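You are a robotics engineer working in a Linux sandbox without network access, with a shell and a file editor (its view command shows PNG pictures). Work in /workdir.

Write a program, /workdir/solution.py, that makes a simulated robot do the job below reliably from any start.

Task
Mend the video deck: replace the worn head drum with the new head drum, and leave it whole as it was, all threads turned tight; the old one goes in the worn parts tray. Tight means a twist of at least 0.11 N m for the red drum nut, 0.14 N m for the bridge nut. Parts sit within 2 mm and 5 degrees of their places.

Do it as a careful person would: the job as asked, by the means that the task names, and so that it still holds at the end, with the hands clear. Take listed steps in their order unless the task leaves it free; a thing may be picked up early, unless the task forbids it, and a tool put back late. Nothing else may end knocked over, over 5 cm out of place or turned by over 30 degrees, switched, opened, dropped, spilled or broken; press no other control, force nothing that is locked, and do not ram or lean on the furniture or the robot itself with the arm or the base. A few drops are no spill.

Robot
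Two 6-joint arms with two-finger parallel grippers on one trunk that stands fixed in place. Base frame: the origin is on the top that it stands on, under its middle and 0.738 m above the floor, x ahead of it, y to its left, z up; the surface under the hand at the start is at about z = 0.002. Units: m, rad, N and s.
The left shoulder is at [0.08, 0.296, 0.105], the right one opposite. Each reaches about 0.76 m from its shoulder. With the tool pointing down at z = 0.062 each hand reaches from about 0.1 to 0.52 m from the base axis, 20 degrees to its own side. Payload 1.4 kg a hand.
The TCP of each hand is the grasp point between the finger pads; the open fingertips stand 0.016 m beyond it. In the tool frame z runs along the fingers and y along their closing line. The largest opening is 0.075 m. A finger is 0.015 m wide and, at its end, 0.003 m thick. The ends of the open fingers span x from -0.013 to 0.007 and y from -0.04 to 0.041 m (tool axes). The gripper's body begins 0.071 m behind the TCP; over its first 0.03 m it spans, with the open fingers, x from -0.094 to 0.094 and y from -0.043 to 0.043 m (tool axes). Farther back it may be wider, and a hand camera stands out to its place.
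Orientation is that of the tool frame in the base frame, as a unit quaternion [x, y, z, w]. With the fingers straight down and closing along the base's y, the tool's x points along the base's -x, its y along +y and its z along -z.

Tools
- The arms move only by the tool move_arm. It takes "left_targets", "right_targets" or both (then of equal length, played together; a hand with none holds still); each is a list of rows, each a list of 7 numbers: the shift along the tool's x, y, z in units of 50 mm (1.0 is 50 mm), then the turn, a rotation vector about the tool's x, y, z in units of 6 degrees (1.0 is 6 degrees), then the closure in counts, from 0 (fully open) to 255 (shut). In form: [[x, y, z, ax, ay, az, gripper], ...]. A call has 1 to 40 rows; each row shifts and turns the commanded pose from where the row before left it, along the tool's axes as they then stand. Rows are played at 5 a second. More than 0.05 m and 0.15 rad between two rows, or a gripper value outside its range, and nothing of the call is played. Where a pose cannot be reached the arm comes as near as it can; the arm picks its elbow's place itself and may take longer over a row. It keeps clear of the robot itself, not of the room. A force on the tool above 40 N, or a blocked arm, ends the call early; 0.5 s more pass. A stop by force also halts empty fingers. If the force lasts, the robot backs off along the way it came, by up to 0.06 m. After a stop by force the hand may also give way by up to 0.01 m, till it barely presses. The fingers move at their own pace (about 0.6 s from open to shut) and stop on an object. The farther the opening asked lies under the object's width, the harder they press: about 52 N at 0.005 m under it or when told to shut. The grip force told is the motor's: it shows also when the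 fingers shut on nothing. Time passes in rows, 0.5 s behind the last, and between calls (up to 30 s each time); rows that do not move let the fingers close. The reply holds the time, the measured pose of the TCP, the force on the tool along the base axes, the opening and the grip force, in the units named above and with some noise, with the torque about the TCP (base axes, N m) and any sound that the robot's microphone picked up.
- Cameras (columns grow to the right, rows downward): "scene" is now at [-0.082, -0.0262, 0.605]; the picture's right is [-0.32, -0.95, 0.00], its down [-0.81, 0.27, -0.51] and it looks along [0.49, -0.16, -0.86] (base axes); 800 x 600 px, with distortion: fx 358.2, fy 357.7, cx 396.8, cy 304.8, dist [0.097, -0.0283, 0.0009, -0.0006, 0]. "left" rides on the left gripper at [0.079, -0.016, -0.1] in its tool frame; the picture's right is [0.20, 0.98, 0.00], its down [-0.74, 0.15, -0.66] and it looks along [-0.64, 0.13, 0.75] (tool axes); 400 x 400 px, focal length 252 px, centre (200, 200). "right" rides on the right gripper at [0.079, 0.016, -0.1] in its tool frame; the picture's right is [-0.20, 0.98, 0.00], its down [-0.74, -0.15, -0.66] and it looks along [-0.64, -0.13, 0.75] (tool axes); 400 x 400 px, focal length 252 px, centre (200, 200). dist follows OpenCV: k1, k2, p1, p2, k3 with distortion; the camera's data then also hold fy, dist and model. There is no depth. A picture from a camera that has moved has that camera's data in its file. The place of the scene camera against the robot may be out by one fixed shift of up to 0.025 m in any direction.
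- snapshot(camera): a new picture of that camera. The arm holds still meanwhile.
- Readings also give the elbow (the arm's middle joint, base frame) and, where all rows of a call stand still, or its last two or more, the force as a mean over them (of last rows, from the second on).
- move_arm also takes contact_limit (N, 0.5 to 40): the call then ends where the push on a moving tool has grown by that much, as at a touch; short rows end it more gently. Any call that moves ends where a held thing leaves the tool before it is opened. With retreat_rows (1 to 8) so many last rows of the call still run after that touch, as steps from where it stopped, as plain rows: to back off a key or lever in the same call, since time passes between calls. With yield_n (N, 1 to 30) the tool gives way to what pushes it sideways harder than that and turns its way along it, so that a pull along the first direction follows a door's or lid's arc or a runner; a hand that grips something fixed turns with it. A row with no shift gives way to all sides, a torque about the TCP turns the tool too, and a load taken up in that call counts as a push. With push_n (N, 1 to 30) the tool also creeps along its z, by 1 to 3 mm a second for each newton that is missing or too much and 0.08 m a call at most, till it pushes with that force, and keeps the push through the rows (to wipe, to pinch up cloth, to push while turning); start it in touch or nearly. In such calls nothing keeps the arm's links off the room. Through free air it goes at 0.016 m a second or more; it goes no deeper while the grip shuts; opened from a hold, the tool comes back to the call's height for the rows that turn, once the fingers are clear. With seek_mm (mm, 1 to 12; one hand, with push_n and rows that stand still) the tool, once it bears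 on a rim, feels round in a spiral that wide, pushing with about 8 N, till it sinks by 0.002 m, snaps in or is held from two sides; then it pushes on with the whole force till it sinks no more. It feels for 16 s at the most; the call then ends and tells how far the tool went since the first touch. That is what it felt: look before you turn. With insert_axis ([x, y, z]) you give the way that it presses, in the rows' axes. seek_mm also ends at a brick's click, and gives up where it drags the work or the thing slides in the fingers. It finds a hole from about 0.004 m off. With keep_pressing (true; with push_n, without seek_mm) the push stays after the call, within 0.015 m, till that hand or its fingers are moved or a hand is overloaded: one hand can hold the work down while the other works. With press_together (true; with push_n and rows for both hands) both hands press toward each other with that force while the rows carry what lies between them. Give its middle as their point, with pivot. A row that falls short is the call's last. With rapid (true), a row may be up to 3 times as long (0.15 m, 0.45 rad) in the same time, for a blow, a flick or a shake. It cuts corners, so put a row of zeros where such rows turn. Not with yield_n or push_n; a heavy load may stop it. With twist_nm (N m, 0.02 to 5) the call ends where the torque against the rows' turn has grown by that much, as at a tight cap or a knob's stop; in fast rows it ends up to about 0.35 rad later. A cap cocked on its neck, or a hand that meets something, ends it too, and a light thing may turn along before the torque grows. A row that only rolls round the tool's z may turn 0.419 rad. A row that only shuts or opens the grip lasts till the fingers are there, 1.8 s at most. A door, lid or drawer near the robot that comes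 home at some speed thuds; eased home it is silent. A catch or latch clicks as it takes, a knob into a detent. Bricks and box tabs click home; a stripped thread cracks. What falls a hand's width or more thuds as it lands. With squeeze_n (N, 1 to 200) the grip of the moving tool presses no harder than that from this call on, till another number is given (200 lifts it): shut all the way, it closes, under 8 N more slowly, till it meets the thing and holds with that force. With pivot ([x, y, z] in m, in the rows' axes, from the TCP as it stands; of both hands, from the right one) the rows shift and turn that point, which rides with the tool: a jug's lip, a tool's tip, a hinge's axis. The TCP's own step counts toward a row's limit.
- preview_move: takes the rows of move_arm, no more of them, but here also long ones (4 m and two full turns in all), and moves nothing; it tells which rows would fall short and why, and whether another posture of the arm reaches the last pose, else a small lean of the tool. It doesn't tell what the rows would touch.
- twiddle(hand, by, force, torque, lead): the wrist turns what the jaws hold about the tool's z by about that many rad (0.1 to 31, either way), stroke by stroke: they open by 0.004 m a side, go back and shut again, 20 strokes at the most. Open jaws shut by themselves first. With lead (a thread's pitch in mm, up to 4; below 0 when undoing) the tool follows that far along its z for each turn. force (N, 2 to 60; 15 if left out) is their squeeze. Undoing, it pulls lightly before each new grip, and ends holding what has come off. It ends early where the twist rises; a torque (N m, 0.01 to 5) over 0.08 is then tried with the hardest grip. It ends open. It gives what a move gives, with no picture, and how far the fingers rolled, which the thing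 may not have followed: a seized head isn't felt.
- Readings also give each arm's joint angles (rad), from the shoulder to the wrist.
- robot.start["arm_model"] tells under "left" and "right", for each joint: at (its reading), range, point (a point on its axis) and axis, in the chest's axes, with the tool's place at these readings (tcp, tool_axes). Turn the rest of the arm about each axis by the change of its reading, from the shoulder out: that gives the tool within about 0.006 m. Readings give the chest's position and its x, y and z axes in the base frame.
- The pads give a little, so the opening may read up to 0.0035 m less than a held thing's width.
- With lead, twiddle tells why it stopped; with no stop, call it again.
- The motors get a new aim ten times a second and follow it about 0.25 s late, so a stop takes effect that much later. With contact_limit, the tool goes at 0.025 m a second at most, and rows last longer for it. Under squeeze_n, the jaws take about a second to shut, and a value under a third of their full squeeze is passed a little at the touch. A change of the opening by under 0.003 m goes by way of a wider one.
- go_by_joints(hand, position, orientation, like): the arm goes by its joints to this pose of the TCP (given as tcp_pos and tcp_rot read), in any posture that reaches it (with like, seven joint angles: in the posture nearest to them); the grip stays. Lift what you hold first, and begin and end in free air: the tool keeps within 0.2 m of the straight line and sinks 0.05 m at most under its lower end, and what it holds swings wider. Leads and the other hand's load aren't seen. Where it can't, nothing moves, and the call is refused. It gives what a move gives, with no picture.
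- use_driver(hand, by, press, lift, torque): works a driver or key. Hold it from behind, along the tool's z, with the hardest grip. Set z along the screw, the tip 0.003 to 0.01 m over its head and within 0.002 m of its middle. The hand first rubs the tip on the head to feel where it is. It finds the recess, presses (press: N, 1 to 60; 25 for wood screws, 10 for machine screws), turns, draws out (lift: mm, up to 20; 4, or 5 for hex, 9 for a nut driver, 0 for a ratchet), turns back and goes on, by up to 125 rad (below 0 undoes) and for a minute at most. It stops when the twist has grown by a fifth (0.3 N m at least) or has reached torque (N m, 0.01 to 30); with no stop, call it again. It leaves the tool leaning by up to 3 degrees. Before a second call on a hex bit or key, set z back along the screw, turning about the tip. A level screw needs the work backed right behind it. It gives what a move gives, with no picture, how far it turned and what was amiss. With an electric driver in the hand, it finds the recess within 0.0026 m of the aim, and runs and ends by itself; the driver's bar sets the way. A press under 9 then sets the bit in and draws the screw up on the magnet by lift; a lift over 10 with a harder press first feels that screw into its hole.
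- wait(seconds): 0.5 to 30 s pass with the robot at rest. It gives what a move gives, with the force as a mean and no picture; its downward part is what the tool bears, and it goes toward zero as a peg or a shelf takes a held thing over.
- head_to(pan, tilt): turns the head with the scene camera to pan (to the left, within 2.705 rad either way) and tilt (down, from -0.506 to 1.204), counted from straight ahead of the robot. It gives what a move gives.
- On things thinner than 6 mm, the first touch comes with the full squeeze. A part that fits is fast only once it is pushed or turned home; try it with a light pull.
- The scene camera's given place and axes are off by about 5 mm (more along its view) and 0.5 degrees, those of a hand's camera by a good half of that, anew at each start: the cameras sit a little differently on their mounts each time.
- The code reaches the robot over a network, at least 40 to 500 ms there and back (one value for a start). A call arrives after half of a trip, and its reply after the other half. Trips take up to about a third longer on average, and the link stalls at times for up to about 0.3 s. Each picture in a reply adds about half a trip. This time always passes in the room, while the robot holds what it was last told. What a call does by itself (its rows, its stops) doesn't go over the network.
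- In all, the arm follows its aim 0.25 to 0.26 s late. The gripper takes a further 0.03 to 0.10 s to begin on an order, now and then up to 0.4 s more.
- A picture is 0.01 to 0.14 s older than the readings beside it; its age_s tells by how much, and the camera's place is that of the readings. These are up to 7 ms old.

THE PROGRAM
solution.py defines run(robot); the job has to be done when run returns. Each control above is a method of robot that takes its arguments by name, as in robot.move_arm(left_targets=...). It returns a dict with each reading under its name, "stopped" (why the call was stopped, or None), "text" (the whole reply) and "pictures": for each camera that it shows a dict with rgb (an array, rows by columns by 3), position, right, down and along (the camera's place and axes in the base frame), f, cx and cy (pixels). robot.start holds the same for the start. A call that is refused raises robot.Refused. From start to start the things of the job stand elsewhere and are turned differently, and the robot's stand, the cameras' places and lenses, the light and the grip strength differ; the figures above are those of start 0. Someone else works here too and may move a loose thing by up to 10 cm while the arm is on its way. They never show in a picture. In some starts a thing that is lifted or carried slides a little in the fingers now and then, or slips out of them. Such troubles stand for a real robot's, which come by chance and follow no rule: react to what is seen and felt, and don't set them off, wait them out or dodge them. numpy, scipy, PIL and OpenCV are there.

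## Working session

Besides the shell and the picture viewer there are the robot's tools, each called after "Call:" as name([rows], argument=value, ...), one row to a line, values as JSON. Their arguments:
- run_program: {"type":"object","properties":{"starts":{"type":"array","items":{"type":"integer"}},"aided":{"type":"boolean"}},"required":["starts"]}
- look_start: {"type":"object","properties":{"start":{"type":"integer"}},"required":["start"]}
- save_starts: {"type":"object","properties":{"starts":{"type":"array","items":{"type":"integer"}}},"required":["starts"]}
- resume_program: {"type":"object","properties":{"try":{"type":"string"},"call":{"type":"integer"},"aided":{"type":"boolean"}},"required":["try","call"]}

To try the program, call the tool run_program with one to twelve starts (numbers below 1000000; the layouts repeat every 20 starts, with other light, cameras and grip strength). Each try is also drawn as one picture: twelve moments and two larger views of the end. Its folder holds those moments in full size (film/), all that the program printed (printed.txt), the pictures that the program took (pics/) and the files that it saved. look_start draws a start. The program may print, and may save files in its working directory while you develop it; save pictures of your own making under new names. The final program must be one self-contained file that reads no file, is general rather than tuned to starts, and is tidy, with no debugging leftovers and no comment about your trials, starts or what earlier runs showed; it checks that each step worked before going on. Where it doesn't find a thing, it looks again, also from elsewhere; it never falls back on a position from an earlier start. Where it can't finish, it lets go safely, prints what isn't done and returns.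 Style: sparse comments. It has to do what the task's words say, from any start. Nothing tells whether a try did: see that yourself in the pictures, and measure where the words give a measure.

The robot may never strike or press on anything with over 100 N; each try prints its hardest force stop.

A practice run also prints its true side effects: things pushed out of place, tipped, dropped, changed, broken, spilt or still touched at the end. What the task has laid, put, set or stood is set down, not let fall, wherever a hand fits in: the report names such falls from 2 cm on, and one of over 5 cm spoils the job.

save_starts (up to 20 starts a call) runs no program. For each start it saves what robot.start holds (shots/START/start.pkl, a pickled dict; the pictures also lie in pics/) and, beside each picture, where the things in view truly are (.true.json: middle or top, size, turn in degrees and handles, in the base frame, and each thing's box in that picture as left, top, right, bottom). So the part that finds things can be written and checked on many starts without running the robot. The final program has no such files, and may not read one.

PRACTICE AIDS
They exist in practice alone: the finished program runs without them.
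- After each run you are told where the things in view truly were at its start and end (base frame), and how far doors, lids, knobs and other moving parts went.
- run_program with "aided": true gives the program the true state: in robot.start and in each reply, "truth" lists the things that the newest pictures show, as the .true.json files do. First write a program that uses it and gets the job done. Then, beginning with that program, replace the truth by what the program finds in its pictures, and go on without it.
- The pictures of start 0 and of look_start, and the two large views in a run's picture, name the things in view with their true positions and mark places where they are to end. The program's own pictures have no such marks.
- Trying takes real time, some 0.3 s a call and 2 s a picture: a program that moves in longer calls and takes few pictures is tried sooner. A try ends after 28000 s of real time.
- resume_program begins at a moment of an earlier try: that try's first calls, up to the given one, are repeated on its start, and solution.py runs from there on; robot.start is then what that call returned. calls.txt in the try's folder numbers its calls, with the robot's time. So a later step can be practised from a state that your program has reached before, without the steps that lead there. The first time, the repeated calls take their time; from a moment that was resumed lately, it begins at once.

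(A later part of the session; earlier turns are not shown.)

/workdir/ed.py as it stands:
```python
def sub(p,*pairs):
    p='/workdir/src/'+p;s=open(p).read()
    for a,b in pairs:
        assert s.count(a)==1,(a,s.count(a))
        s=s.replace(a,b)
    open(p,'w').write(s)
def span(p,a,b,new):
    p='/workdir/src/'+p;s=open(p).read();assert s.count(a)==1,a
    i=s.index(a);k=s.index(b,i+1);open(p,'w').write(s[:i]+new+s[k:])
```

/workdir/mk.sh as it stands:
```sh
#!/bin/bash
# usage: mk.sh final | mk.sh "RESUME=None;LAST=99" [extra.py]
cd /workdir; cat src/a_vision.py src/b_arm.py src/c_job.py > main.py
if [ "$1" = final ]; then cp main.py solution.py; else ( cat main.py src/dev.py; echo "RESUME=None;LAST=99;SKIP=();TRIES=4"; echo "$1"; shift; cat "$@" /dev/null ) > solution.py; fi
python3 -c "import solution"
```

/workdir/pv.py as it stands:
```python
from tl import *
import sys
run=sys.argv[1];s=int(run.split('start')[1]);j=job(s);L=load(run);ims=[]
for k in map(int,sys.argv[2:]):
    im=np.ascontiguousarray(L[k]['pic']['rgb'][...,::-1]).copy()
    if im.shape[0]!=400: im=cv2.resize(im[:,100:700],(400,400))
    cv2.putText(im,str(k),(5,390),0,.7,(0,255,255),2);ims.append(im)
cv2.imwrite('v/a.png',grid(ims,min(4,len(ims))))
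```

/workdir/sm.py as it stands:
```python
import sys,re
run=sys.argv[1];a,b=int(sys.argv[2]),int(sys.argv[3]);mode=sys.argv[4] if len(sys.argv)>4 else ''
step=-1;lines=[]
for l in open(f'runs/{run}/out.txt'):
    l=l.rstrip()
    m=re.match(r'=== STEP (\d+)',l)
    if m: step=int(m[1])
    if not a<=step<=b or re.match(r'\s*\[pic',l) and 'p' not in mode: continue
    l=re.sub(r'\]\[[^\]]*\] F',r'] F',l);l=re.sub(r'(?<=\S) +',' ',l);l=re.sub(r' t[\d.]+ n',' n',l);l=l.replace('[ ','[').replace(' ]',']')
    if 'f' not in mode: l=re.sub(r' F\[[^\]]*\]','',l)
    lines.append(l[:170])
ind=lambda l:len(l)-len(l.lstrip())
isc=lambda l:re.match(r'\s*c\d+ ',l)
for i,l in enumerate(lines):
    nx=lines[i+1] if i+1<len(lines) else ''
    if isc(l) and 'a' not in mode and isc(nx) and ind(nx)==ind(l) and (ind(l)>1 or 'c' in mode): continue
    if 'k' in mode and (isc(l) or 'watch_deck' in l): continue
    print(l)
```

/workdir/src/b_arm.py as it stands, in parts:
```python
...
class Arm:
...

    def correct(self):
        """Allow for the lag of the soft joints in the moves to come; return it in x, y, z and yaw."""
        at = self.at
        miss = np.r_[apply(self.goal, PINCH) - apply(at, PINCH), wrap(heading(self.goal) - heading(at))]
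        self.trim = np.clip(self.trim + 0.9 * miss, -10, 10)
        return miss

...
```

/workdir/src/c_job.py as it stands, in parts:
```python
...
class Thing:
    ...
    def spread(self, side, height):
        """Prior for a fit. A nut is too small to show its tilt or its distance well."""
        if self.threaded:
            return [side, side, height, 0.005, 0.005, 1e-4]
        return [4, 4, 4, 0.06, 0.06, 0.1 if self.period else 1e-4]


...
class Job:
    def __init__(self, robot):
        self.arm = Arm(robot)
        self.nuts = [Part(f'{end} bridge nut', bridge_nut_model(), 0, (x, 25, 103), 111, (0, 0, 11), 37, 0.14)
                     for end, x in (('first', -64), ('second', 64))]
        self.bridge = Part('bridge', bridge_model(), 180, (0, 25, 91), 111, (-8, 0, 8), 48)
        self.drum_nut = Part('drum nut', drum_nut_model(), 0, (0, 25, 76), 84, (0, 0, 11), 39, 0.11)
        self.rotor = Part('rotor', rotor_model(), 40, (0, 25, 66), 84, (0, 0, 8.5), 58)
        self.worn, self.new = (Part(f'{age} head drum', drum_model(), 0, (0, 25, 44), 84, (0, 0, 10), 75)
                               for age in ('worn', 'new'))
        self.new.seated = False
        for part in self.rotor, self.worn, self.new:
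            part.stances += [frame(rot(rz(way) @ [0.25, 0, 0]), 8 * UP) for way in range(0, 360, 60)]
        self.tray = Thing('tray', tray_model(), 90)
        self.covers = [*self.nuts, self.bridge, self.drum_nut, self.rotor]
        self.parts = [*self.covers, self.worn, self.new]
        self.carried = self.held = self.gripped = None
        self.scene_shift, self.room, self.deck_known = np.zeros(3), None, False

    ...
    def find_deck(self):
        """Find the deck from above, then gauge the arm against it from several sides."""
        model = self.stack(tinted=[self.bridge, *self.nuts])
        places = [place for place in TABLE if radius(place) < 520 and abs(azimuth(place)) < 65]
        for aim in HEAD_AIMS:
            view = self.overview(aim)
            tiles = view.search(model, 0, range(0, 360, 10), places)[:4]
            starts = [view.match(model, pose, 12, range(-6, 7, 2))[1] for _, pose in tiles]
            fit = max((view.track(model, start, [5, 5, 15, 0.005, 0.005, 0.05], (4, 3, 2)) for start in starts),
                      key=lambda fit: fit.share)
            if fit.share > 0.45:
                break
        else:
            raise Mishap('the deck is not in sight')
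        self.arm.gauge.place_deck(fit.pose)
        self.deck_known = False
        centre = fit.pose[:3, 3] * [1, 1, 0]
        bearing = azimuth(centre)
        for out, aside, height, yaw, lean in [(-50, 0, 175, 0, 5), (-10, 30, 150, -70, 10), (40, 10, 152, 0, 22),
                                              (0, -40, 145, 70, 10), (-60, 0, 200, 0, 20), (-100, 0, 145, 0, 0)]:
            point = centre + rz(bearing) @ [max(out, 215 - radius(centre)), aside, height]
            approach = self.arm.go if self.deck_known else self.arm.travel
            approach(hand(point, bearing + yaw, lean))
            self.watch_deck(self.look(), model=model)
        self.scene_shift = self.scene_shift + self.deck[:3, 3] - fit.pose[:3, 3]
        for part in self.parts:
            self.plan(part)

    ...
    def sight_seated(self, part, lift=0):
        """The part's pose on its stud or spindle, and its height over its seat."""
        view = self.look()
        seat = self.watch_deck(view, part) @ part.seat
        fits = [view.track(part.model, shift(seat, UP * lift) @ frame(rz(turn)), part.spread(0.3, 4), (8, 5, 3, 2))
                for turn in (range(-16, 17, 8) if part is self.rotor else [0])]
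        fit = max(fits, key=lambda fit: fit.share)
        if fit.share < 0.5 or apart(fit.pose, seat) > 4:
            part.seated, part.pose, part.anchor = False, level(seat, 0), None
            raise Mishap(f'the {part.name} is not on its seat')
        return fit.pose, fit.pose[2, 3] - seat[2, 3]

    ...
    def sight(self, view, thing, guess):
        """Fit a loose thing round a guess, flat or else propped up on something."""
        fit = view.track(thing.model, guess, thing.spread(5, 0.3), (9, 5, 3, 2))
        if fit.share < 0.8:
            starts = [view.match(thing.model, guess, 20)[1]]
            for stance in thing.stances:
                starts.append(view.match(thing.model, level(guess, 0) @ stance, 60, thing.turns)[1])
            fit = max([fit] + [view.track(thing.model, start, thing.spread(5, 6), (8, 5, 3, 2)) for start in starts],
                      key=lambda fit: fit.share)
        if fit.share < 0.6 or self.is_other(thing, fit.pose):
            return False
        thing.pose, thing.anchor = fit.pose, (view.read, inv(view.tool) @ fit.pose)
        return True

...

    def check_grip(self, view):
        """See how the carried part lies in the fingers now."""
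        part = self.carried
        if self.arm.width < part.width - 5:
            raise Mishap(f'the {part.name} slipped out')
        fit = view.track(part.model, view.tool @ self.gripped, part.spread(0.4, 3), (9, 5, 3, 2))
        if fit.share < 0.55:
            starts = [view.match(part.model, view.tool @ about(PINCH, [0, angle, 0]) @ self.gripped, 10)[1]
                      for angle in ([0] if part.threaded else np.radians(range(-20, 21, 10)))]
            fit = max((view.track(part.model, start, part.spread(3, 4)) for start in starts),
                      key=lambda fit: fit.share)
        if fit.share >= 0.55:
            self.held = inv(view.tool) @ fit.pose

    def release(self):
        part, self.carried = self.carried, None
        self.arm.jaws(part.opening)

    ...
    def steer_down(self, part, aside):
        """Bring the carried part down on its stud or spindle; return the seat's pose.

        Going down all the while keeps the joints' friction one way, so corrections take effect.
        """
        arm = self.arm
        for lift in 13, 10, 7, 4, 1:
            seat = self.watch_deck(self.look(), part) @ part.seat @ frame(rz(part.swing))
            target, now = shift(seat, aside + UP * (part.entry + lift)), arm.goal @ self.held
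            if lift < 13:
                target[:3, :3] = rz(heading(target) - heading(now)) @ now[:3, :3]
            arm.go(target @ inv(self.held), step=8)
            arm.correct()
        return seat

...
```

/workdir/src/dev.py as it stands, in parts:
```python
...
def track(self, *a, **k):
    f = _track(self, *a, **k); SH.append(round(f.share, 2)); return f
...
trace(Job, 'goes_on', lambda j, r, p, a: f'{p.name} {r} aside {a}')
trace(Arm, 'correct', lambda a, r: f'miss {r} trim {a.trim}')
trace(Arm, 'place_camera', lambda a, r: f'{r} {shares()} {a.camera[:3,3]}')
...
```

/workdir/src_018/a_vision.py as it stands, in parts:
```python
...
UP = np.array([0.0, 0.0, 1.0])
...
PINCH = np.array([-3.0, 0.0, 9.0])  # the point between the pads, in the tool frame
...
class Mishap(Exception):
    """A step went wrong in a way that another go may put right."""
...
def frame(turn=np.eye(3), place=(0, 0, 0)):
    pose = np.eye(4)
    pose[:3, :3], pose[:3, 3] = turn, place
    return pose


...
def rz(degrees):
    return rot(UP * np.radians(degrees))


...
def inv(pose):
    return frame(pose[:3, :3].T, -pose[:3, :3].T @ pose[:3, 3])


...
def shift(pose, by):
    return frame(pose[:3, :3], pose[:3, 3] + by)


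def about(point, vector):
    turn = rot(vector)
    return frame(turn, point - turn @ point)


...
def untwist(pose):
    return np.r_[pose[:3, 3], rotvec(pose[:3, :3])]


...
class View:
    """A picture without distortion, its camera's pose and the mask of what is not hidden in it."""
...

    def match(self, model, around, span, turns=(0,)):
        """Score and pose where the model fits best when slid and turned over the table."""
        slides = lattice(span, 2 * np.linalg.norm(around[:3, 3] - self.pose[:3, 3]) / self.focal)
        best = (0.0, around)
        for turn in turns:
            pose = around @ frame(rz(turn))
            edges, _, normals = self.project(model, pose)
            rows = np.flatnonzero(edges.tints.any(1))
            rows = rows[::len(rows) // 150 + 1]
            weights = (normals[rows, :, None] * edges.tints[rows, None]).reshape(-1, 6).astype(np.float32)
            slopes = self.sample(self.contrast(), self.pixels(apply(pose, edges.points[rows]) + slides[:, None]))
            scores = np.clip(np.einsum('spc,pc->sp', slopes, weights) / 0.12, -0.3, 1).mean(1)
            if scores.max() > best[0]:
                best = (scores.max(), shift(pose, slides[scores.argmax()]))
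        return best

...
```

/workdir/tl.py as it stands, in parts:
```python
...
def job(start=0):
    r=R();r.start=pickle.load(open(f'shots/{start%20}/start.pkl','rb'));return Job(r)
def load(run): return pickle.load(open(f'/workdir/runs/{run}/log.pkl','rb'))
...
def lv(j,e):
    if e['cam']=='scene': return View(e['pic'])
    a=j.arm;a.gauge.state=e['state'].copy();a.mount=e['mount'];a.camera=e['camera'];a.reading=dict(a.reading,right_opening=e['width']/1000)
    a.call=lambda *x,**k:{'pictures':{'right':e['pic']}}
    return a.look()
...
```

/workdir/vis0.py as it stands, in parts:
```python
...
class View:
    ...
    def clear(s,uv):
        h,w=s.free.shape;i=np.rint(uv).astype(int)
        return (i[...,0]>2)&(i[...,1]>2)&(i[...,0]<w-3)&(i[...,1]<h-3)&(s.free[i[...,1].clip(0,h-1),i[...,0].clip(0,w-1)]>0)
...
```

View /workdir/runs/019_start8/film.png

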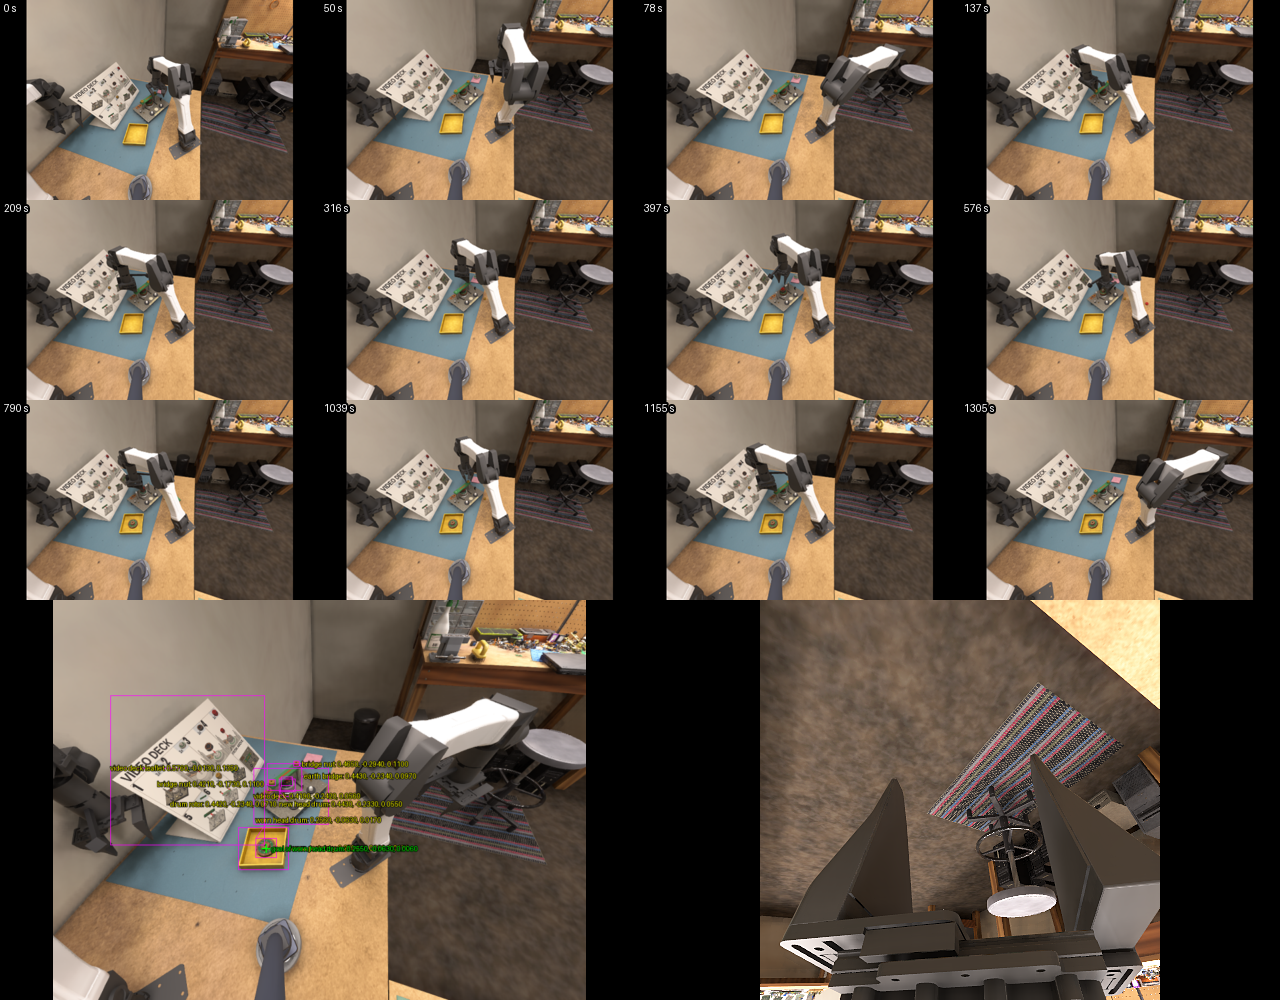

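```bash
cd /workdir && for r in runs/01[789]_*; do echo -n "$r "; awk '/draw_off/{on=1;n=$NF;printf " %s:",n;next} on&&/^  *c[0-9]+ /{s=$0;sub(/.*lag\[/,"",s);sub(/\].*/,"",s);gsub(/-/," -",s);split(s,a," ");if(a[3]<-9.5)printf "%.0f,",a[3];next} {on=0}' $r/out.txt; echo; done; python3 sm.py 019_start8 11 11 af | sed -n '/^insert/,/^tighten/p'
```

```text
runs/017_start0  nut: nut: bridge: nut: rotor: drum:
runs/017_start1  nut: nut: bridge: nut: rotor: drum:
runs/017_start2  nut: nut: bridge: nut: rotor: drum:
runs/017_start3  nut: nut: bridge: nut: rotor: drum:
runs/018_start1  nut: nut: bridge: nut: rotor: drum: rotor:
runs/018_start4  nut: nut: bridge: nut: rotor: drum:-11,
runs/018_start5  nut: nut: bridge: nut: rotor: drum: nut: nut: nut:
runs/018_start6  nut: nut: bridge: nut: rotor: drum:
runs/019_start10  nut: nut: bridge: nut: rotor: drum:
runs/019_start7  nut: nut: bridge: nut: rotor: drum:
runs/019_start8  nut: nut: bridge: nut: rotor: drum:-15,-21, drum:-14,-11,
runs/019_start9  nut: nut: bridge: nut: rotor: drum:
insert second bridge nut
  c489 n27 deck[66.2 22. 145.3] h61.2 l7.6 lag[-1.2 -2. 0.4] F[2.3, -0.3, 0.9] Mz-0.02 w21.0
  steer_down second bridge nut
   check_grip None [0.1, 0.38] [-3.2 -0.2 19.] [173.9 -2.5 -108.2]
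   watch_deck [0.91, 0.98] deck [414.7 -235.4 0.9] -69.63 res [0.5 0.3 -0.3] 0.06
   c491 n2 deck[65.5 23.2 134.4] h61.7 l6.4 lag[-0.8 -1.2 0.9] F[-1.6, 0.5, -0.5] Mz0.01 w21.0
   correct miss [0.8 1.3 -0.8 0.4] trim [0.7 1.2 -0.8 0.3]
   check_grip None [0.1, 0.34] [-3.2 -0.2 19.] [173.9 -2.5 -108.2]
   watch_deck [0.9, 0.97] deck [414.8 -235.4 0.9] -69.62 res [0.2 0. -0.1] 0.00
   c493 n1 deck[65.5 23.7 132.2] h61.7 l6.5 lag[-0.8 -1.8 2.3] F[3.8, -0.5, 2.4] Mz-0.05 w21.0
   correct miss [0. 0.8 -1.4 0.3] trim [0.7 1.9 -2. 0.6]
   check_grip None [0.1, 0.47] [-3.2 -0.2 19.] [173.9 -2.5 -108.2]
   watch_deck [0.89, 0.97] deck [415. -235.3 0.9] -69.60 res [0.3 0.3 -0.3] 0.04
   c495 n1 deck[64.7 25.3 125.4] h62.0 l6.4 lag[0.3 -1.5 -0.] F[-5.3, -0.1, -2.0] Mz-0.04 w21.0
   correct miss [-1.1 -0.2 2.2 0.1] trim [-0.2 1.7 -0. 0.7]
   check_grip None [0.13, 0.69] [2.5 0.9 18.9] [173.9 -2.5 -108.2]
   watch_deck [0.92, 0.97] deck [415. -235.3 0.9] -69.60 res [-0.1 0.1 -0.2] 0.03
   c497 n1 deck[63.6 25.8 125.3] h62.2 l5.9 lag[-1.9 -4.5 0.2] F[-3.7, -1.4, -2.0] Mz0.02 w21.0
   correct miss [2. 2.9 -0.1 -0.2] trim [1.6 4.3 -0.1 0.5]
   check_grip None [0.17, 0.64] [2.4 0.9 19.] [173.9 -2.5 -108.2]
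   watch_deck [0.92, 0.96] deck [415. -235.2 0.9] -69.59 res [0. 0.6 -0.4] 0.04
   c499 n1 deck[63.6 25.6 124.] h62.1 l5.4 lag[-3.9 -7.4 2.1] F[-2.2, -2.0, -0.1] Mz0.04 w21.0
   correct miss [2.3 3.3 -1.8 -0.1] trim [3.6 7.3 -1.7 0.5]
  c500 n2 deck[63.4 25.8 123.8] h62.0 l5.2 lag[-5.8 -10.2 7.] F[1.3, -2.9, 4.0] Mz0.02 w21.0
  c501 n1 deck[63.4 25.8 123.6] h62.1 l5.3 lag[-5.9 -10.1 10.2] F[2.7, -2.1, 6.0] Mz-0.01 w21.0
  c502 n1 deck[63.5 25.9 123.1] h62.1 l5.6 lag[-5.9 -10.2 13.4] F[2.9, -2.5, 7.7] Mz0.01 w21.0
  c503 n19 deck[64.8 24.8 122.2] h-56.8 l7.2 lag[-4.9 2.5 12.3] F[-7.3, 0.4, 2.1] Mz0.09 w21.0
   c504 n5 deck[65. 24.9 123.9] h-57.0 l6.3 lag[-4.5 2.2 -6.6] F[-6.0, 1.0, -5.7] Mz0.04 w21.0
   c505 n5 deck[65.1 24.8 122.5] h-57.1 l7.0 lag[-4.7 2.2 12.5] F[-3.9, 1.3, 5.3] Mz0.0 w21.0
  comes_away False
 goes_on second bridge nut True aside [0. 0. 0.]
 c506 n3 deck[65. 24.8 122.9] h-57.2 l6.6 lag[-4.8 2.2 3.2] F[-5.0, 1.6, -1.4] Mz0.01 w21.0
 c507 n1 deck[65.8 25.7 122.2] h-57.3 l6.6 lag[-3.7 1.7 2.5] F[-2.3, 0.4, -1.1] Mz0.03 w36.7
tighten second bridge nut
```

```bash
cd /workdir && python3 sm.py 019_start8 11 11 p | sed -n '1,32p' | grep -v correct; python3 sm.py 019_start8 11 11 p | sed -n '/^tighten/,$p' | grep -v correct | head -20
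```

```text
=== STEP 11 fit the second bridge nut call 475 t 940.6 real 1865
pick second bridge nut
 c476 n1 deck[-9.3 25.5 119.5] h-69.7 l2.5 lag[-0.8 0.2 -0.3] Mz0.03 w74.9
 locate second bridge nut
  c477 n19 deck[92.6 -180.9 77.7] h-21.7 l1.0 lag[-0.3 0.5 3.6] Mz0.02 w74.9
  [pic 99 call 478]
  sight second bridge nut True [0.96] guess [277.3 -385.6 2.2] -> [276.8 -384.7 2.2] [-0. -0. -92.7]
 choose_grasp 0 [273.2 -383.3 21.9] [-180. 6. 159.1]
 c479 n1 deck[91.4 -180.8 75.2] h-21.3 l0.5 lag[-0.6 1.7 1.1] Mz-0.04 w42.0
 c480 n9 deck[94.2 -181. 46.6] h-21.3 l6.6 lag[0.7 -1.9 2.3] Mz-0.06 w37.1
 [pic 100 call 481]
 sight second bridge nut True [0.92] guess [276.8 -384.7 2.2] -> [277.1 -385.1 2.2] [-0. 0. -92.7]
 c482 n6 deck[93.8 -181.4 14.5] h-21.3 l6.6 lag[-0.2 -1.3 2.2] Mz0.0 w37.1
 c483 n1 deck[93.1 -180.8 12.2] h-21.2 l6.4 lag[-0.2 -1.6 1.7] Mz0.05 w37.1
 [pic 101 call 484]
 sight second bridge nut True [0.87] guess [277.1 -385.1 2.2] -> [277.8 -384.4 2.2] [-0. -0. -92.7]
 c485 n1 deck[92.9 -180.8 11.2] h-21.0 l6.5 lag[-0.3 -1.4 0.7] Mz-0.03 w21.0
  [pic 102 call 486]
 carry second bridge nut [1.0] [-3.1 -0.2 18.9] [173.9 -2.5 -108.2]
 c487 n4 deck[91.3 -182.8 39.1] h-21.1 l5.9 lag[-2.6 -0.6 -3.3] Mz-0.01 w21.0
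 [pic 103 call 488]
 check_grip None [1.0] [-3.2 -0.2 19.] [173.9 -2.5 -108.2]
insert second bridge nut
  c489 n27 deck[66.2 22. 145.3] h61.2 l7.6 lag[-1.2 -2. 0.4] Mz-0.02 w21.0
  steer_down second bridge nut
   [pic 104 call 490]
   check_grip None [0.1, 0.38] [-3.2 -0.2 19.] [173.9 -2.5 -108.2]
   watch_deck [0.91, 0.98] deck [414.7 -235.4 0.9] -69.63 res [0.5 0.3 -0.3] 0.06
   c491 n2 deck[65.5 23.2 134.4] h61.7 l6.4 lag[-0.8 -1.2 0.9] Mz0.01 w21.0
tighten second bridge nut
 close_in second bridge nut 60 2.5
  c509 n18 deck[60.7 31.5 132.1] h61.9 l6.7 lag[1.3 -1.7 -2.6] Mz-0.07 w36.7
   [pic 109 call 510]
   watch_deck [0.93, 0.98] deck [415. -235.1 0.8] -69.58 res [0.1 0.3 -0.1] 0.08
  sight_seated second bridge nut [0.98] h 4.18 [-0.3 0.2 4.1] [-0. -0. 0.1]
  c511 n4 deck[59.8 30.2 119.6] h62.4 l5.8 lag[-0.3 -1.8 3.4] Mz-0.04 w36.7
  c512 n2 deck[61.5 26.5 114.] h62.1 l5.5 lag[-0. 0.2 -1.1] Mz-0.05 w36.7
  c513 n2 deck[63.4 24.7 114.8] h62.1 l5.2 lag[-0.6 0. -3.9] Mz-0.02 w36.7
  c514 n1 deck[63.4 25.3 119.7] h62.2 l5.4 lag[-0.6 0.4 -2.] Mz-0.03 w36.7
  c515 n1 deck[63.6 25.4 119.5] h62.2 l5.5 lag[-0.4 0.5 -0.7] Mz-0.05 w36.7
 c516 n1 deck[62.8 24.2 120.1] h58.7 l5.4 lag[-1.6 0.8 -0.3] Mz0.01 w36.7
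 c517 n1 deck[63.5 24.1 121.] h54.8 l5.7 lag[-1.6 0.1 0.7] Mz0.06 w36.7
 c518 n1 deck[62.3 24.4 120.7] h50.8 l5.6 lag[-1.7 1.3 0.4] Mz0.04 w36.7
 c524 n228 deck[61.9 24.8 115.3] h-57.7 l6.1 lag[-0.8 1.6 -1.6] Mz0.05 w21.0
 c525 n13 deck[65.2 23.5 114.9] h41.9 l5.5 lag[-1. -1.9 -1.9] Mz0.06 w20.6
 c526 n4 deck[64.4 23.2 115.] h17.3 l5.7 lag[-1.5 -1.3 -1.7] Mz0.03 w20.6
 c527 n4 deck[63.9 23.4 114.9] h-8.0 l6.1 lag[-1.5 -0.7 -1.9] Mz0.05 w20.6
 c528 n4 deck[63.3 23.9 114.7] h-32.8 l6.2 lag[-1.3 -0. -2.1] Mz0.08 w20.6
 c529 n4 deck[63.4 24.4 114.5] h-58.0 l6.2 lag[-0.7 -0. -2.3] Mz0.06 w20.6
```

```bash
cd /workdir && export OMP_NUM_THREADS=1; python3 pv.py 019_start8 102 103 104 105 106 107 108 109
```

```text
(no output)
```

View /workdir/v/a.png

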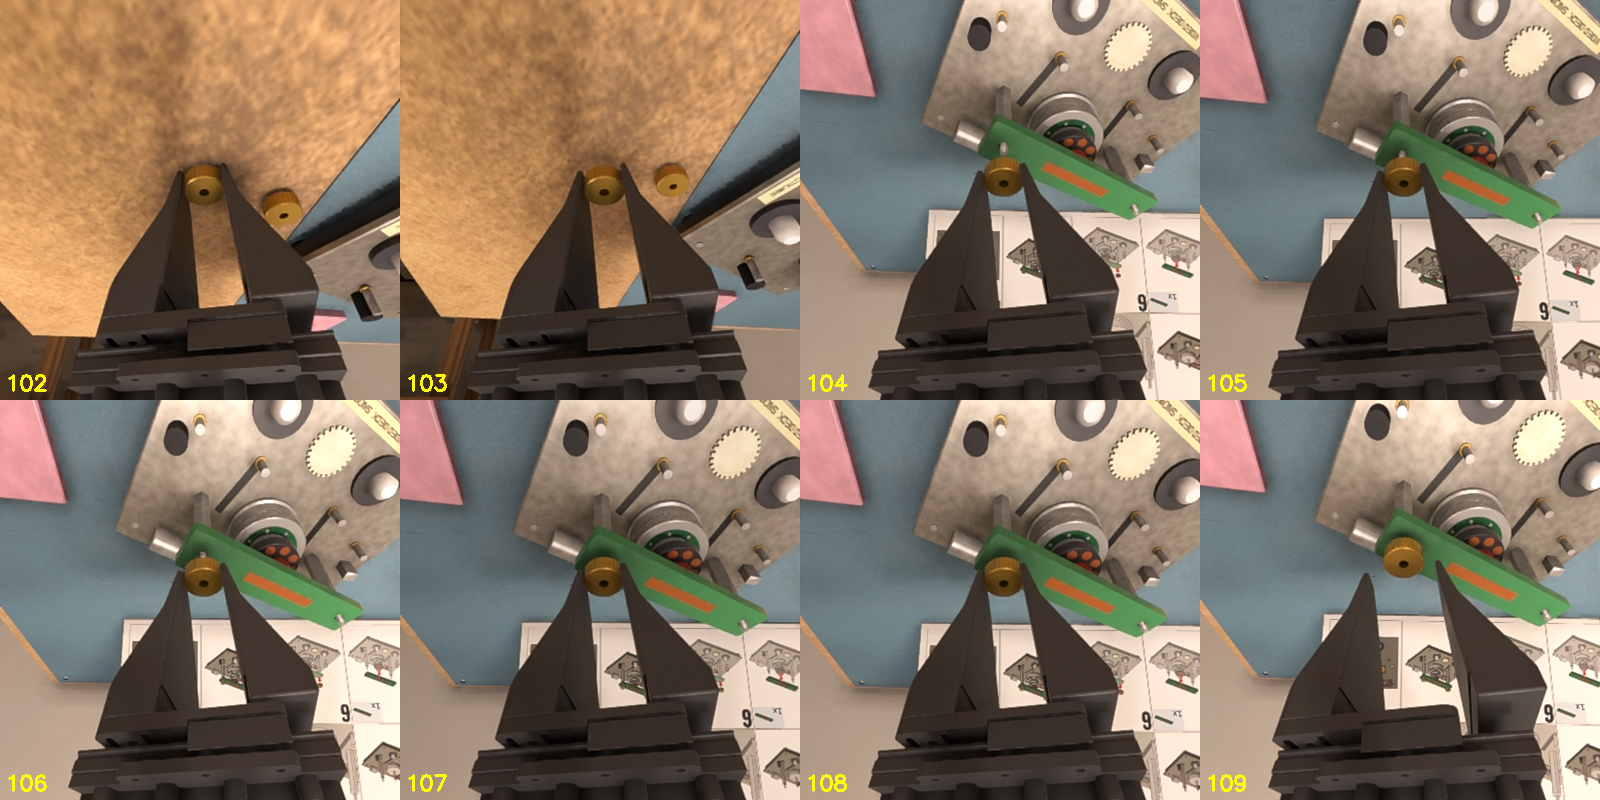

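```bash
cd /workdir && cat > p20.py <<'E'
from ed import *
span('c_job.py','    def check_grip(self','    def release(self','''    def check_grip(self, view):
        """See how the carried part lies in the fingers now: as taken, slid down, or else askew."""
        part, pose = self.carried, view.tool @ self.gripped
        if self.arm.width < part.width - 5:
            raise Mishap(f'the {part.name} slipped out')
        fit = view.best_fit(part.model, [shift(pose, -UP * slide) for slide in (0, 3, 6, 9)], part.spread(0.4, 2))
        if fit.share < 0.55:
            starts = [view.match(part.model, view.tool @ about(PINCH, [0, angle, 0]) @ self.gripped, 10)[1]
                      for angle in ([0] if part.threaded else np.radians(range(-20, 21, 10)))]
            fit = view.best_fit(part.model, starts, part.spread(3, 4))
        if fit.share >= 0.55:
            self.held = inv(view.tool) @ fit.pose

''')
sub('a_vision.py',('''    def match(self, model''','''    def best_fit(self, model, starts, spread, reaches=(6, 4, 2, 2)):
        return max((self.track(model, start, spread, reaches) for start in starts), key=lambda fit: fit.share)

    def match(self, model'''))
sub('b_arm.py',('def correct(self):','def correct(self, gain=0.9):'),('self.trim + 0.9 * miss','self.trim + gain * miss'))
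sub('c_job.py',
('''            arm.correct()
        return seat''','''            arm.correct(0.9 if lift > 7 else 0.6)
        return seat'''),
('(0, 25, 44), 84, (0, 0, 10), 75)','(0, 25, 44), 84, (0, 0, 11.5), 75)'),
('''            fit = max((view.track(model, start, [5, 5, 15, 0.005, 0.005, 0.05], (4, 3, 2)) for start in starts),
                      key=lambda fit: fit.share)
''','''            fit = view.best_fit(model, starts, [5, 5, 15, 0.005, 0.005, 0.05], (4, 3, 2))
'''),
('''        fits = [view.track(part.model, shift(seat, UP * lift) @ frame(rz(turn)), part.spread(0.3, 4), (8, 5, 3, 2))
                for turn in (range(-16, 17, 8) if part is self.rotor else [0])]
        fit = max(fits, key=lambda fit: fit.share)
''','''        turns = range(-16, 17, 8) if part is self.rotor else [0]
        starts = [shift(seat, UP * lift) @ frame(rz(turn)) for turn in turns]
        fit = view.best_fit(part.model, starts, part.spread(0.3, 4), (8, 5, 3, 2))
'''),
('''            fit = max([fit] + [view.track(thing.model, start, thing.spread(5, 6), (8, 5, 3, 2)) for start in starts],
                      key=lambda fit: fit.share)
''','''            other = view.best_fit(thing.model, starts, thing.spread(5, 6), (8, 5, 3, 2))
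            fit = other if other.share > fit.share else fit
'''))
sub('dev.py',("lambda a, r: f'miss {r} trim","lambda a, r, *g: f'miss {r} trim"))
E
python3 p20.py && ./mk.sh "TRIES=4" && cat > t11.py <<'E'
from tl import *
import sys,re
SH=[]
_t=View.track
def tr(s,*a,**k):
    f=_t(s,*a,**k);SH.append(round(float(f.share),2));return f
View.track=tr
for run in sys.argv[1:]:
    s=int(run.split('start')[1]);j=job(s);L=load(run);fresh=False
    for l in open(f'runs/{run}/out.txt'):
        l=l.strip()
        m=re.match(r'\[pic (\d+)',l)
        if m: k=int(m[1])
        if l.startswith('carry'): fresh=True
        if l.startswith('check_grip'):
            e=L[k];part=[p for p in j.parts if p.name==e['carried']][0]
            if fresh: j.gripped=j.held=e['held'];fresh=False
            j.carried=part;v=lv(j,e);SH.clear();j.check_grip(v)
            d=untwist(inv(j.gripped)@j.held)
            if np.abs(d[:3]).max()>1.2 or max(SH[:4])<0.7 or np.abs(d[3:5]).max()>.04: print(run,k,part.name,SH,d[:3].round(1),np.degrees(d[3:]).round(1))
E
export OMP_NUM_THREADS=1; python3 t11.py 019_start{7,8,9,10} > v/o1.txt & python3 t11.py 018_start{1,4,5,6} 017_start{1,3} > v/o2.txt; wait; cat v/o1.txt v/o2.txt | sed 's/  */ /g'
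```

```text
019_start8 104 second bridge nut [0.1, 1.0, 1.0, 1.0] [-0.1 -0.1 -6.6] [0. 0. 0.]
019_start8 105 second bridge nut [0.1, 0.16, 0.97, 1.0] [ 0.1 0.1 -7.2] [-0. 0. 0.]
019_start8 106 second bridge nut [0.1, 0.0, 1.0, 1.0] [ 0.1 -0. -6.9] [-0. 0. 0.]
019_start8 107 second bridge nut [0.13, 0.35, 0.97, 1.0] [ 0. 0.1 -7.4] [-0. 0. -0.]
019_start8 108 second bridge nut [0.17, 0.32, 1.0, 0.94] [ 0.1 0. -7.2] [-0. 0. 0.]
019_start9 38 rotor [0.83, 0.86, 0.85, 0.85] [ 0. 0.2 -3.4] [0.6 0.9 0.3]
019_start9 48 new head drum [0.63, 0.22, 0.32, 0.25] [ 0.9 -0.2 -0.3] [-0. -0.2 -0. ]
019_start9 49 new head drum [0.71, 0.21, 0.24, 0.25] [ 1.8 0.2 -0.8] [ 0.7 -0.2 -0. ]
018_start1 51 worn head drum [0.91, 0.92, 0.93, 0.57] [-1.5 -0. -1.8] [-0.1 0.6 -0. ]
018_start1 52 worn head drum [0.97, 0.97, 0.97, 0.97] [-1.6 -0. -1.7] [-0.1 0.5 0. ]
018_start1 53 worn head drum [0.96, 0.96, 0.96, 0.96] [-1.6 -0. -1.7] [-0.2 0.6 -0. ]
018_start1 95 drum nut [0.97, 0.93, 0.13, 0.06] [-0. -0. -1.2] [-0. 0. 0.]
018_start1 96 drum nut [0.86, 0.9, 0.13, 0.03] [ 0. 0.1 -1.3] [-0. 0. 0.]
018_start4 32 drum nut [0.03, 0.0, 0.17, 0.03, 1.0] [2.2 2.7 0.3] [ 0. 0. -0.]
018_start4 88 bridge [0.61, 0.86, 0.86, 0.86] [-0.3 0.2 -3.8] [ 1. 1.5 -0.1]
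018_start4 89 bridge [0.61, 0.86, 0.87, 0.87] [-0.3 0.3 -3.9] [ 1.1 1.5 -0.1]
018_start4 90 bridge [0.61, 0.85, 0.87, 0.86] [-0.3 0.2 -3.9] [ 0.9 1.4 -0.1]
018_start4 91 bridge [0.63, 0.89, 0.89, 0.89] [-0.3 0.3 -3.8] [ 1.1 1.5 -0.1]
018_start4 92 bridge [0.62, 0.87, 0.86, 0.86] [-0.4 0.3 -3.7] [ 1.2 1.5 -0.1]
018_start4 111 first bridge nut [0.93, 0.97, 0.0, 0.06] [ 0.1 0. -1.4] [-0. 0. -0.]
018_start4 112 first bridge nut [1.0, 1.0, 0.0, 0.06] [ 0. -0. -1.5] [-0. 0. 0.]
018_start4 113 first bridge nut [1.0, 1.0, 0.0, 0.03] [ 0. -0. -1.5] [-0. 0. 0.]
018_start4 114 first bridge nut [1.0, 1.0, 0.0, 0.06] [ 0. -0.1 -1.5] [-0. 0. 0.]
018_start4 115 first bridge nut [0.97, 0.93, 0.0, 0.14] [ 0. -0. -1.4] [-0. 0. 0.]
018_start5 50 new head drum [0.4, 0.24, 0.25, 0.32, 0.12, 0.17, 0.2, 0.14, 0.14] [0. 0. 0.] [0. 0. 0.]
018_start5 51 new head drum [0.34, 0.21, 0.22, 0.25, 0.17, 0.22, 0.3, 0.17, 0.18] [0. 0. 0.] [0. 0. 0.]
018_start5 62 new head drum [0.9, 0.89, 0.28, 0.24] [ 2. 0.1 -0.5] [ 0.2 0.4 -0. ]
018_start5 63 new head drum [0.84, 0.15, 0.16, 0.18] [ 2.3 -0.1 -0.8] [-0.7 0.6 -0. ]
018_start5 64 new head drum [0.87, 0.25, 0.25, 0.2] [ 2.4 -0.1 -0.9] [-0.6 0.6 -0. ]
018_start5 82 drum nut [0.69, 0.57, 0.06, 0.15] [ 0. -0. 0.1] [-0. 0. -0.]
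018_start5 83 drum nut [0.69, 0.57, 0.03, 0.18] [ 0. -0. 0.1] [-0. 0. 0.]
018_start5 85 drum nut [0.69, 0.07, 0.22, 0.24] [-0.1 0.2 1.1] [-0. -0. 0.]
018_start5 86 drum nut [0.69, 0.07, 0.19, 0.12] [-0. 0.1 1.1] [-0. -0. -0.]
018_start5 87 drum nut [0.69, 0.07, 0.22, 0.12] [-0. 0.1 1.1] [-0. -0. 0.]
018_start5 88 drum nut [0.59, 0.13, 0.12, 0.09] [ 0.1 -0. -0.1] [-0. 0. 0.]
018_start5 89 drum nut [0.69, 0.07, 0.22, 0.09] [-0.1 0.1 1.1] [-0. -0. 0.]
018_start5 90 drum nut [0.59, 0.33, 0.09, 0.18] [-0.1 0.1 0. ] [-0. -0. -0.]
018_start5 91 drum nut [0.61, 0.33, 0.12, 0.15] [-0. 0. 0.2] [-0. 0. -0.]
018_start5 92 drum nut [0.46, 0.33, 0.09, 0.03, 0.54] [-0. 0. 0.2] [-0. 0. -0.]
018_start5 93 drum nut [0.54, 0.37, 0.16, 0.11, 0.54] [-0. 0. 0.2] [-0. 0. -0.]
018_start5 94 drum nut [0.54, 0.3, 0.16, 0.11, 0.47] [-0. 0. 0.2] [-0. 0. -0.]
018_start5 95 drum nut [0.28, 0.13, 0.21, 0.17, 0.18] [-0. 0. 0.2] [-0. 0. -0.]
018_start5 96 drum nut [0.14, 0.17, 0.03, 0.11, 0.12] [-0. 0. 0.2] [-0. 0. -0.]
018_start5 108 drum nut [0.67, 0.57, 0.1, 0.25] [ 0. -0.1 0.3] [ 0. 0. -0.]
018_start5 109 drum nut [0.67, 0.45, 0.1, 0.28] [-0. 0. 0.4] [-0. 0. -0.]
018_start5 111 drum nut [0.69, 0.66, 0.0, 0.16] [-0. -0. -0.7] [-0. -0. -0.]
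018_start5 112 drum nut [0.6, 0.59, 0.0, 0.21] [ 0. -0. 0.4] [-0. 0. -0.]
018_start5 113 drum nut [0.67, 0.59, 0.0, 0.18] [0. 0. 0.3] [-0. 0. -0.]
018_start5 140 first bridge nut [0.69, 0.59, 0.0, 0.15] [0. 0. 0.1] [-0. 0. 0.]
018_start5 145 first bridge nut [0.69, 0.48, 0.19, 0.06] [0. 0. 0.1] [-0. 0. 0.]
018_start5 159 first bridge nut [0.69, 0.48, 0.12, 0.03] [0. 0. 0.1] [-0. 0. 0.]
018_start5 161 first bridge nut [0.76, 0.93, 0.03, 0.12] [-0. -0.1 -2.2] [-0. 0. 0.]
018_start5 162 first bridge nut [0.0, 0.53, 0.47, 0.0, 0.47] [-0. -0.1 -2.2] [-0. 0. 0.]
018_start5 163 first bridge nut [0.03, 0.57, 0.33, 0.11] [-0.3 -0.7 -2.5] [-0. -0. 0.]
018_start5 164 first bridge nut [0.0, 0.57, 0.55, 0.06] [-0.2 -0.2 -3.7] [-0. 0. 0.]
018_start5 165 first bridge nut [0.0, 0.63, 0.4, 0.11] [-0.3 -0.6 -3.1] [-0. -0. 0.]
018_start5 166 first bridge nut [0.0, 0.63, 0.7, 0.45] [ 0.2 0.6 -4.6] [-0. 0. 0.]
018_start5 167 first bridge nut [0.0, 0.53, 0.37, 0.0, 0.23] [ 0.2 0.6 -4.6] [-0. 0. 0.]
018_start6 22 second bridge nut [1.0, 1.0, 1.0, 0.0] [-0.1 0. -2. ] [-0. 0. 0.]
018_start6 27 bridge [0.94, 0.94, 0.93, 0.89] [-0.1 0.2 -2.1] [0.7 0.6 0.4]
018_start6 37 rotor [0.89, 0.89, 0.89, 0.11] [ 0.8 -0.2 -1.2] [-0.4 0.2 0.2]
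018_start6 42 worn head drum [0.92, 0.92, 0.92, 0.37] [-1. -0. -1.6] [-0. -0.6 0. ]
018_start6 43 worn head drum [0.93, 0.93, 0.93, 0.25] [-1.1 0. -1.5] [ 0.1 -0.7 0. ]
018_start6 44 worn head drum [0.92, 0.92, 0.92, 0.56] [-1.1 0. -1.4] [ 0. -0.7 0. ]
018_start6 45 worn head drum [0.92, 0.93, 0.93, 0.57] [-1.1 -0. -1.5] [-0. -0.7 0. ]
018_start6 46 worn head drum [0.92, 0.92, 0.92, 0.29] [-1. 0. -1.6] [-0. -0.7 -0. ]
018_start6 47 worn head drum [0.95, 0.95, 0.95, 0.95] [-2.3 0. -1.6] [ 0.1 -1.5 -0. ]
017_start1 41 drum nut [0.13, 0.03, 0.21, 0.06, 1.0] [1.7 2.8 0.9] [-0. 0. 0.]
017_start3 23 second bridge nut [0.03, 0.16, 0.03, 0.08, 1.0] [ 4.3 2.4 -0.3] [-0. 0. 0.]
017_start3 48 new head drum [0.21, 0.2, 0.24, 0.3, 0.12, 0.1, 0.28, 0.16, 0.16] [0. 0. 0.] [0. 0. 0.]
017_start3 49 new head drum [0.22, 0.17, 0.27, 0.24, 0.11, 0.18, 0.26, 0.14, 0.17] [0. 0. 0.] [0. 0. 0.]
```

```bash
cd /workdir && for r in runs/01[789]_*; do echo -n "$r "; grep -v -E "correct|\[pic" $r/out.txt | grep -B3 -E "carry (worn|new)" | grep -E "^ *c[0-9]|carry" | sed 's/  */ /g; s/\[ /\[/g' | awk '/carry/{print "->",$2,$(NF-3),"|";next}{s=$0;sub(/.*deck\[/,"",s);sub(/\].*/,"",s);gsub(/-/," -",s);split(s,a," ");printf "%s(%s) ",a[3],$NF}' | tr '\n' ' '; echo; done
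```

```text
runs/017_start0 56.(w75.0) 53.2(w75.0) 51.7(w61.4) -> worn 16.6] | 22.2(w75.0) 22.4(w60.4) -> new 18.6] | 
runs/017_start1 55.(w75.0) 53.(w75.0) 52.5(w61.2) -> worn 17.8] | 
runs/017_start2 55.5(w75.0) 52.8(w75.0) 51.4(w61.2) -> worn 17.1] | 10.5(w75.0) 10.7(w61.2) -> new 18.9] | 
runs/017_start3 54.4(w74.8) 52.9(w61.2) -> worn 18.6] | 17.(w75.0) 17.5(w75.0) 19.1(w60.9) -> new 16.9] | 9.7(w74.8) 10.1(w60.6) -> new [-179.7 | 
runs/018_start1 54.9(w75.0) 53.2(w61.3) -> worn 18.4] | 21.7(w60.4) -> new 19.7] | 
runs/018_start4 56.3(w74.9) 53.1(w74.9) 51.7(w61.9) -> worn 17.2] | 12.6(w61.2) -> new 18.6] | 
runs/018_start5 51.4(w75.0) 52.7(w75.0) 53.2(w61.2) -> worn 18.5] | 20.(w75.0) 20.(w75.0) 20.5(w60.3) -> new 19.4] | 11.1(w60.9) -> new 18.5] | 
runs/018_start6 55.8(w75.0) 52.8(w75.0) 52.9(w61.2) -> worn 18.2] | 20.7(w60.5) -> new 21.4] | 
runs/019_start10 56.(w75.0) 53.7(w75.0) 52.9(w61.2) -> worn 18.4] | 11.6(w75.0) 11.6(w60.4) -> new [179.7 | 
runs/019_start7 56.2(w75.1) 54.2(w75.1) 51.5(w61.3) -> worn [179.7 | 9.4(w75.1) 9.1(w61.0) -> new [-179.8 | 
runs/019_start8 56.3(w74.9) 53.8(w74.9) 51.2(w61.9) -> worn [179.7 | 55.4(w74.9) 53.6(w74.9) 51.3(w61.9) -> worn 17.2] | 24.7(w74.9) 22.8(w74.9) 22.1(w61.2) -> new [178.9 | 11.4(w74.9) 10.5(w61.2) -> new [-179.7 | 
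runs/019_start9 53.6(w74.9) 52.8(w74.9) 52.4(w61.2) -> worn 17.9] | 22.7(w74.9) 20.3(w74.9) 20.7(w60.8) -> new 16.7] | 10.8(w74.9) 10.6(w60.8) -> new 18.3] | 
```

```bash
cd /workdir && python3 - <<'E'
from ed import *
sub('c_job.py',("""(0, 25, 44), 84, (0, 0, 11.5), 75)
                               for age in ('worn', 'new'))""","""(0, 25, 44), 84, (0, 0, hold), 75)
                               for age, hold in (('worn', 11.5), ('new', 10)))"""))
E
./mk.sh "TRIES=4"
```

```text
(no output)
```

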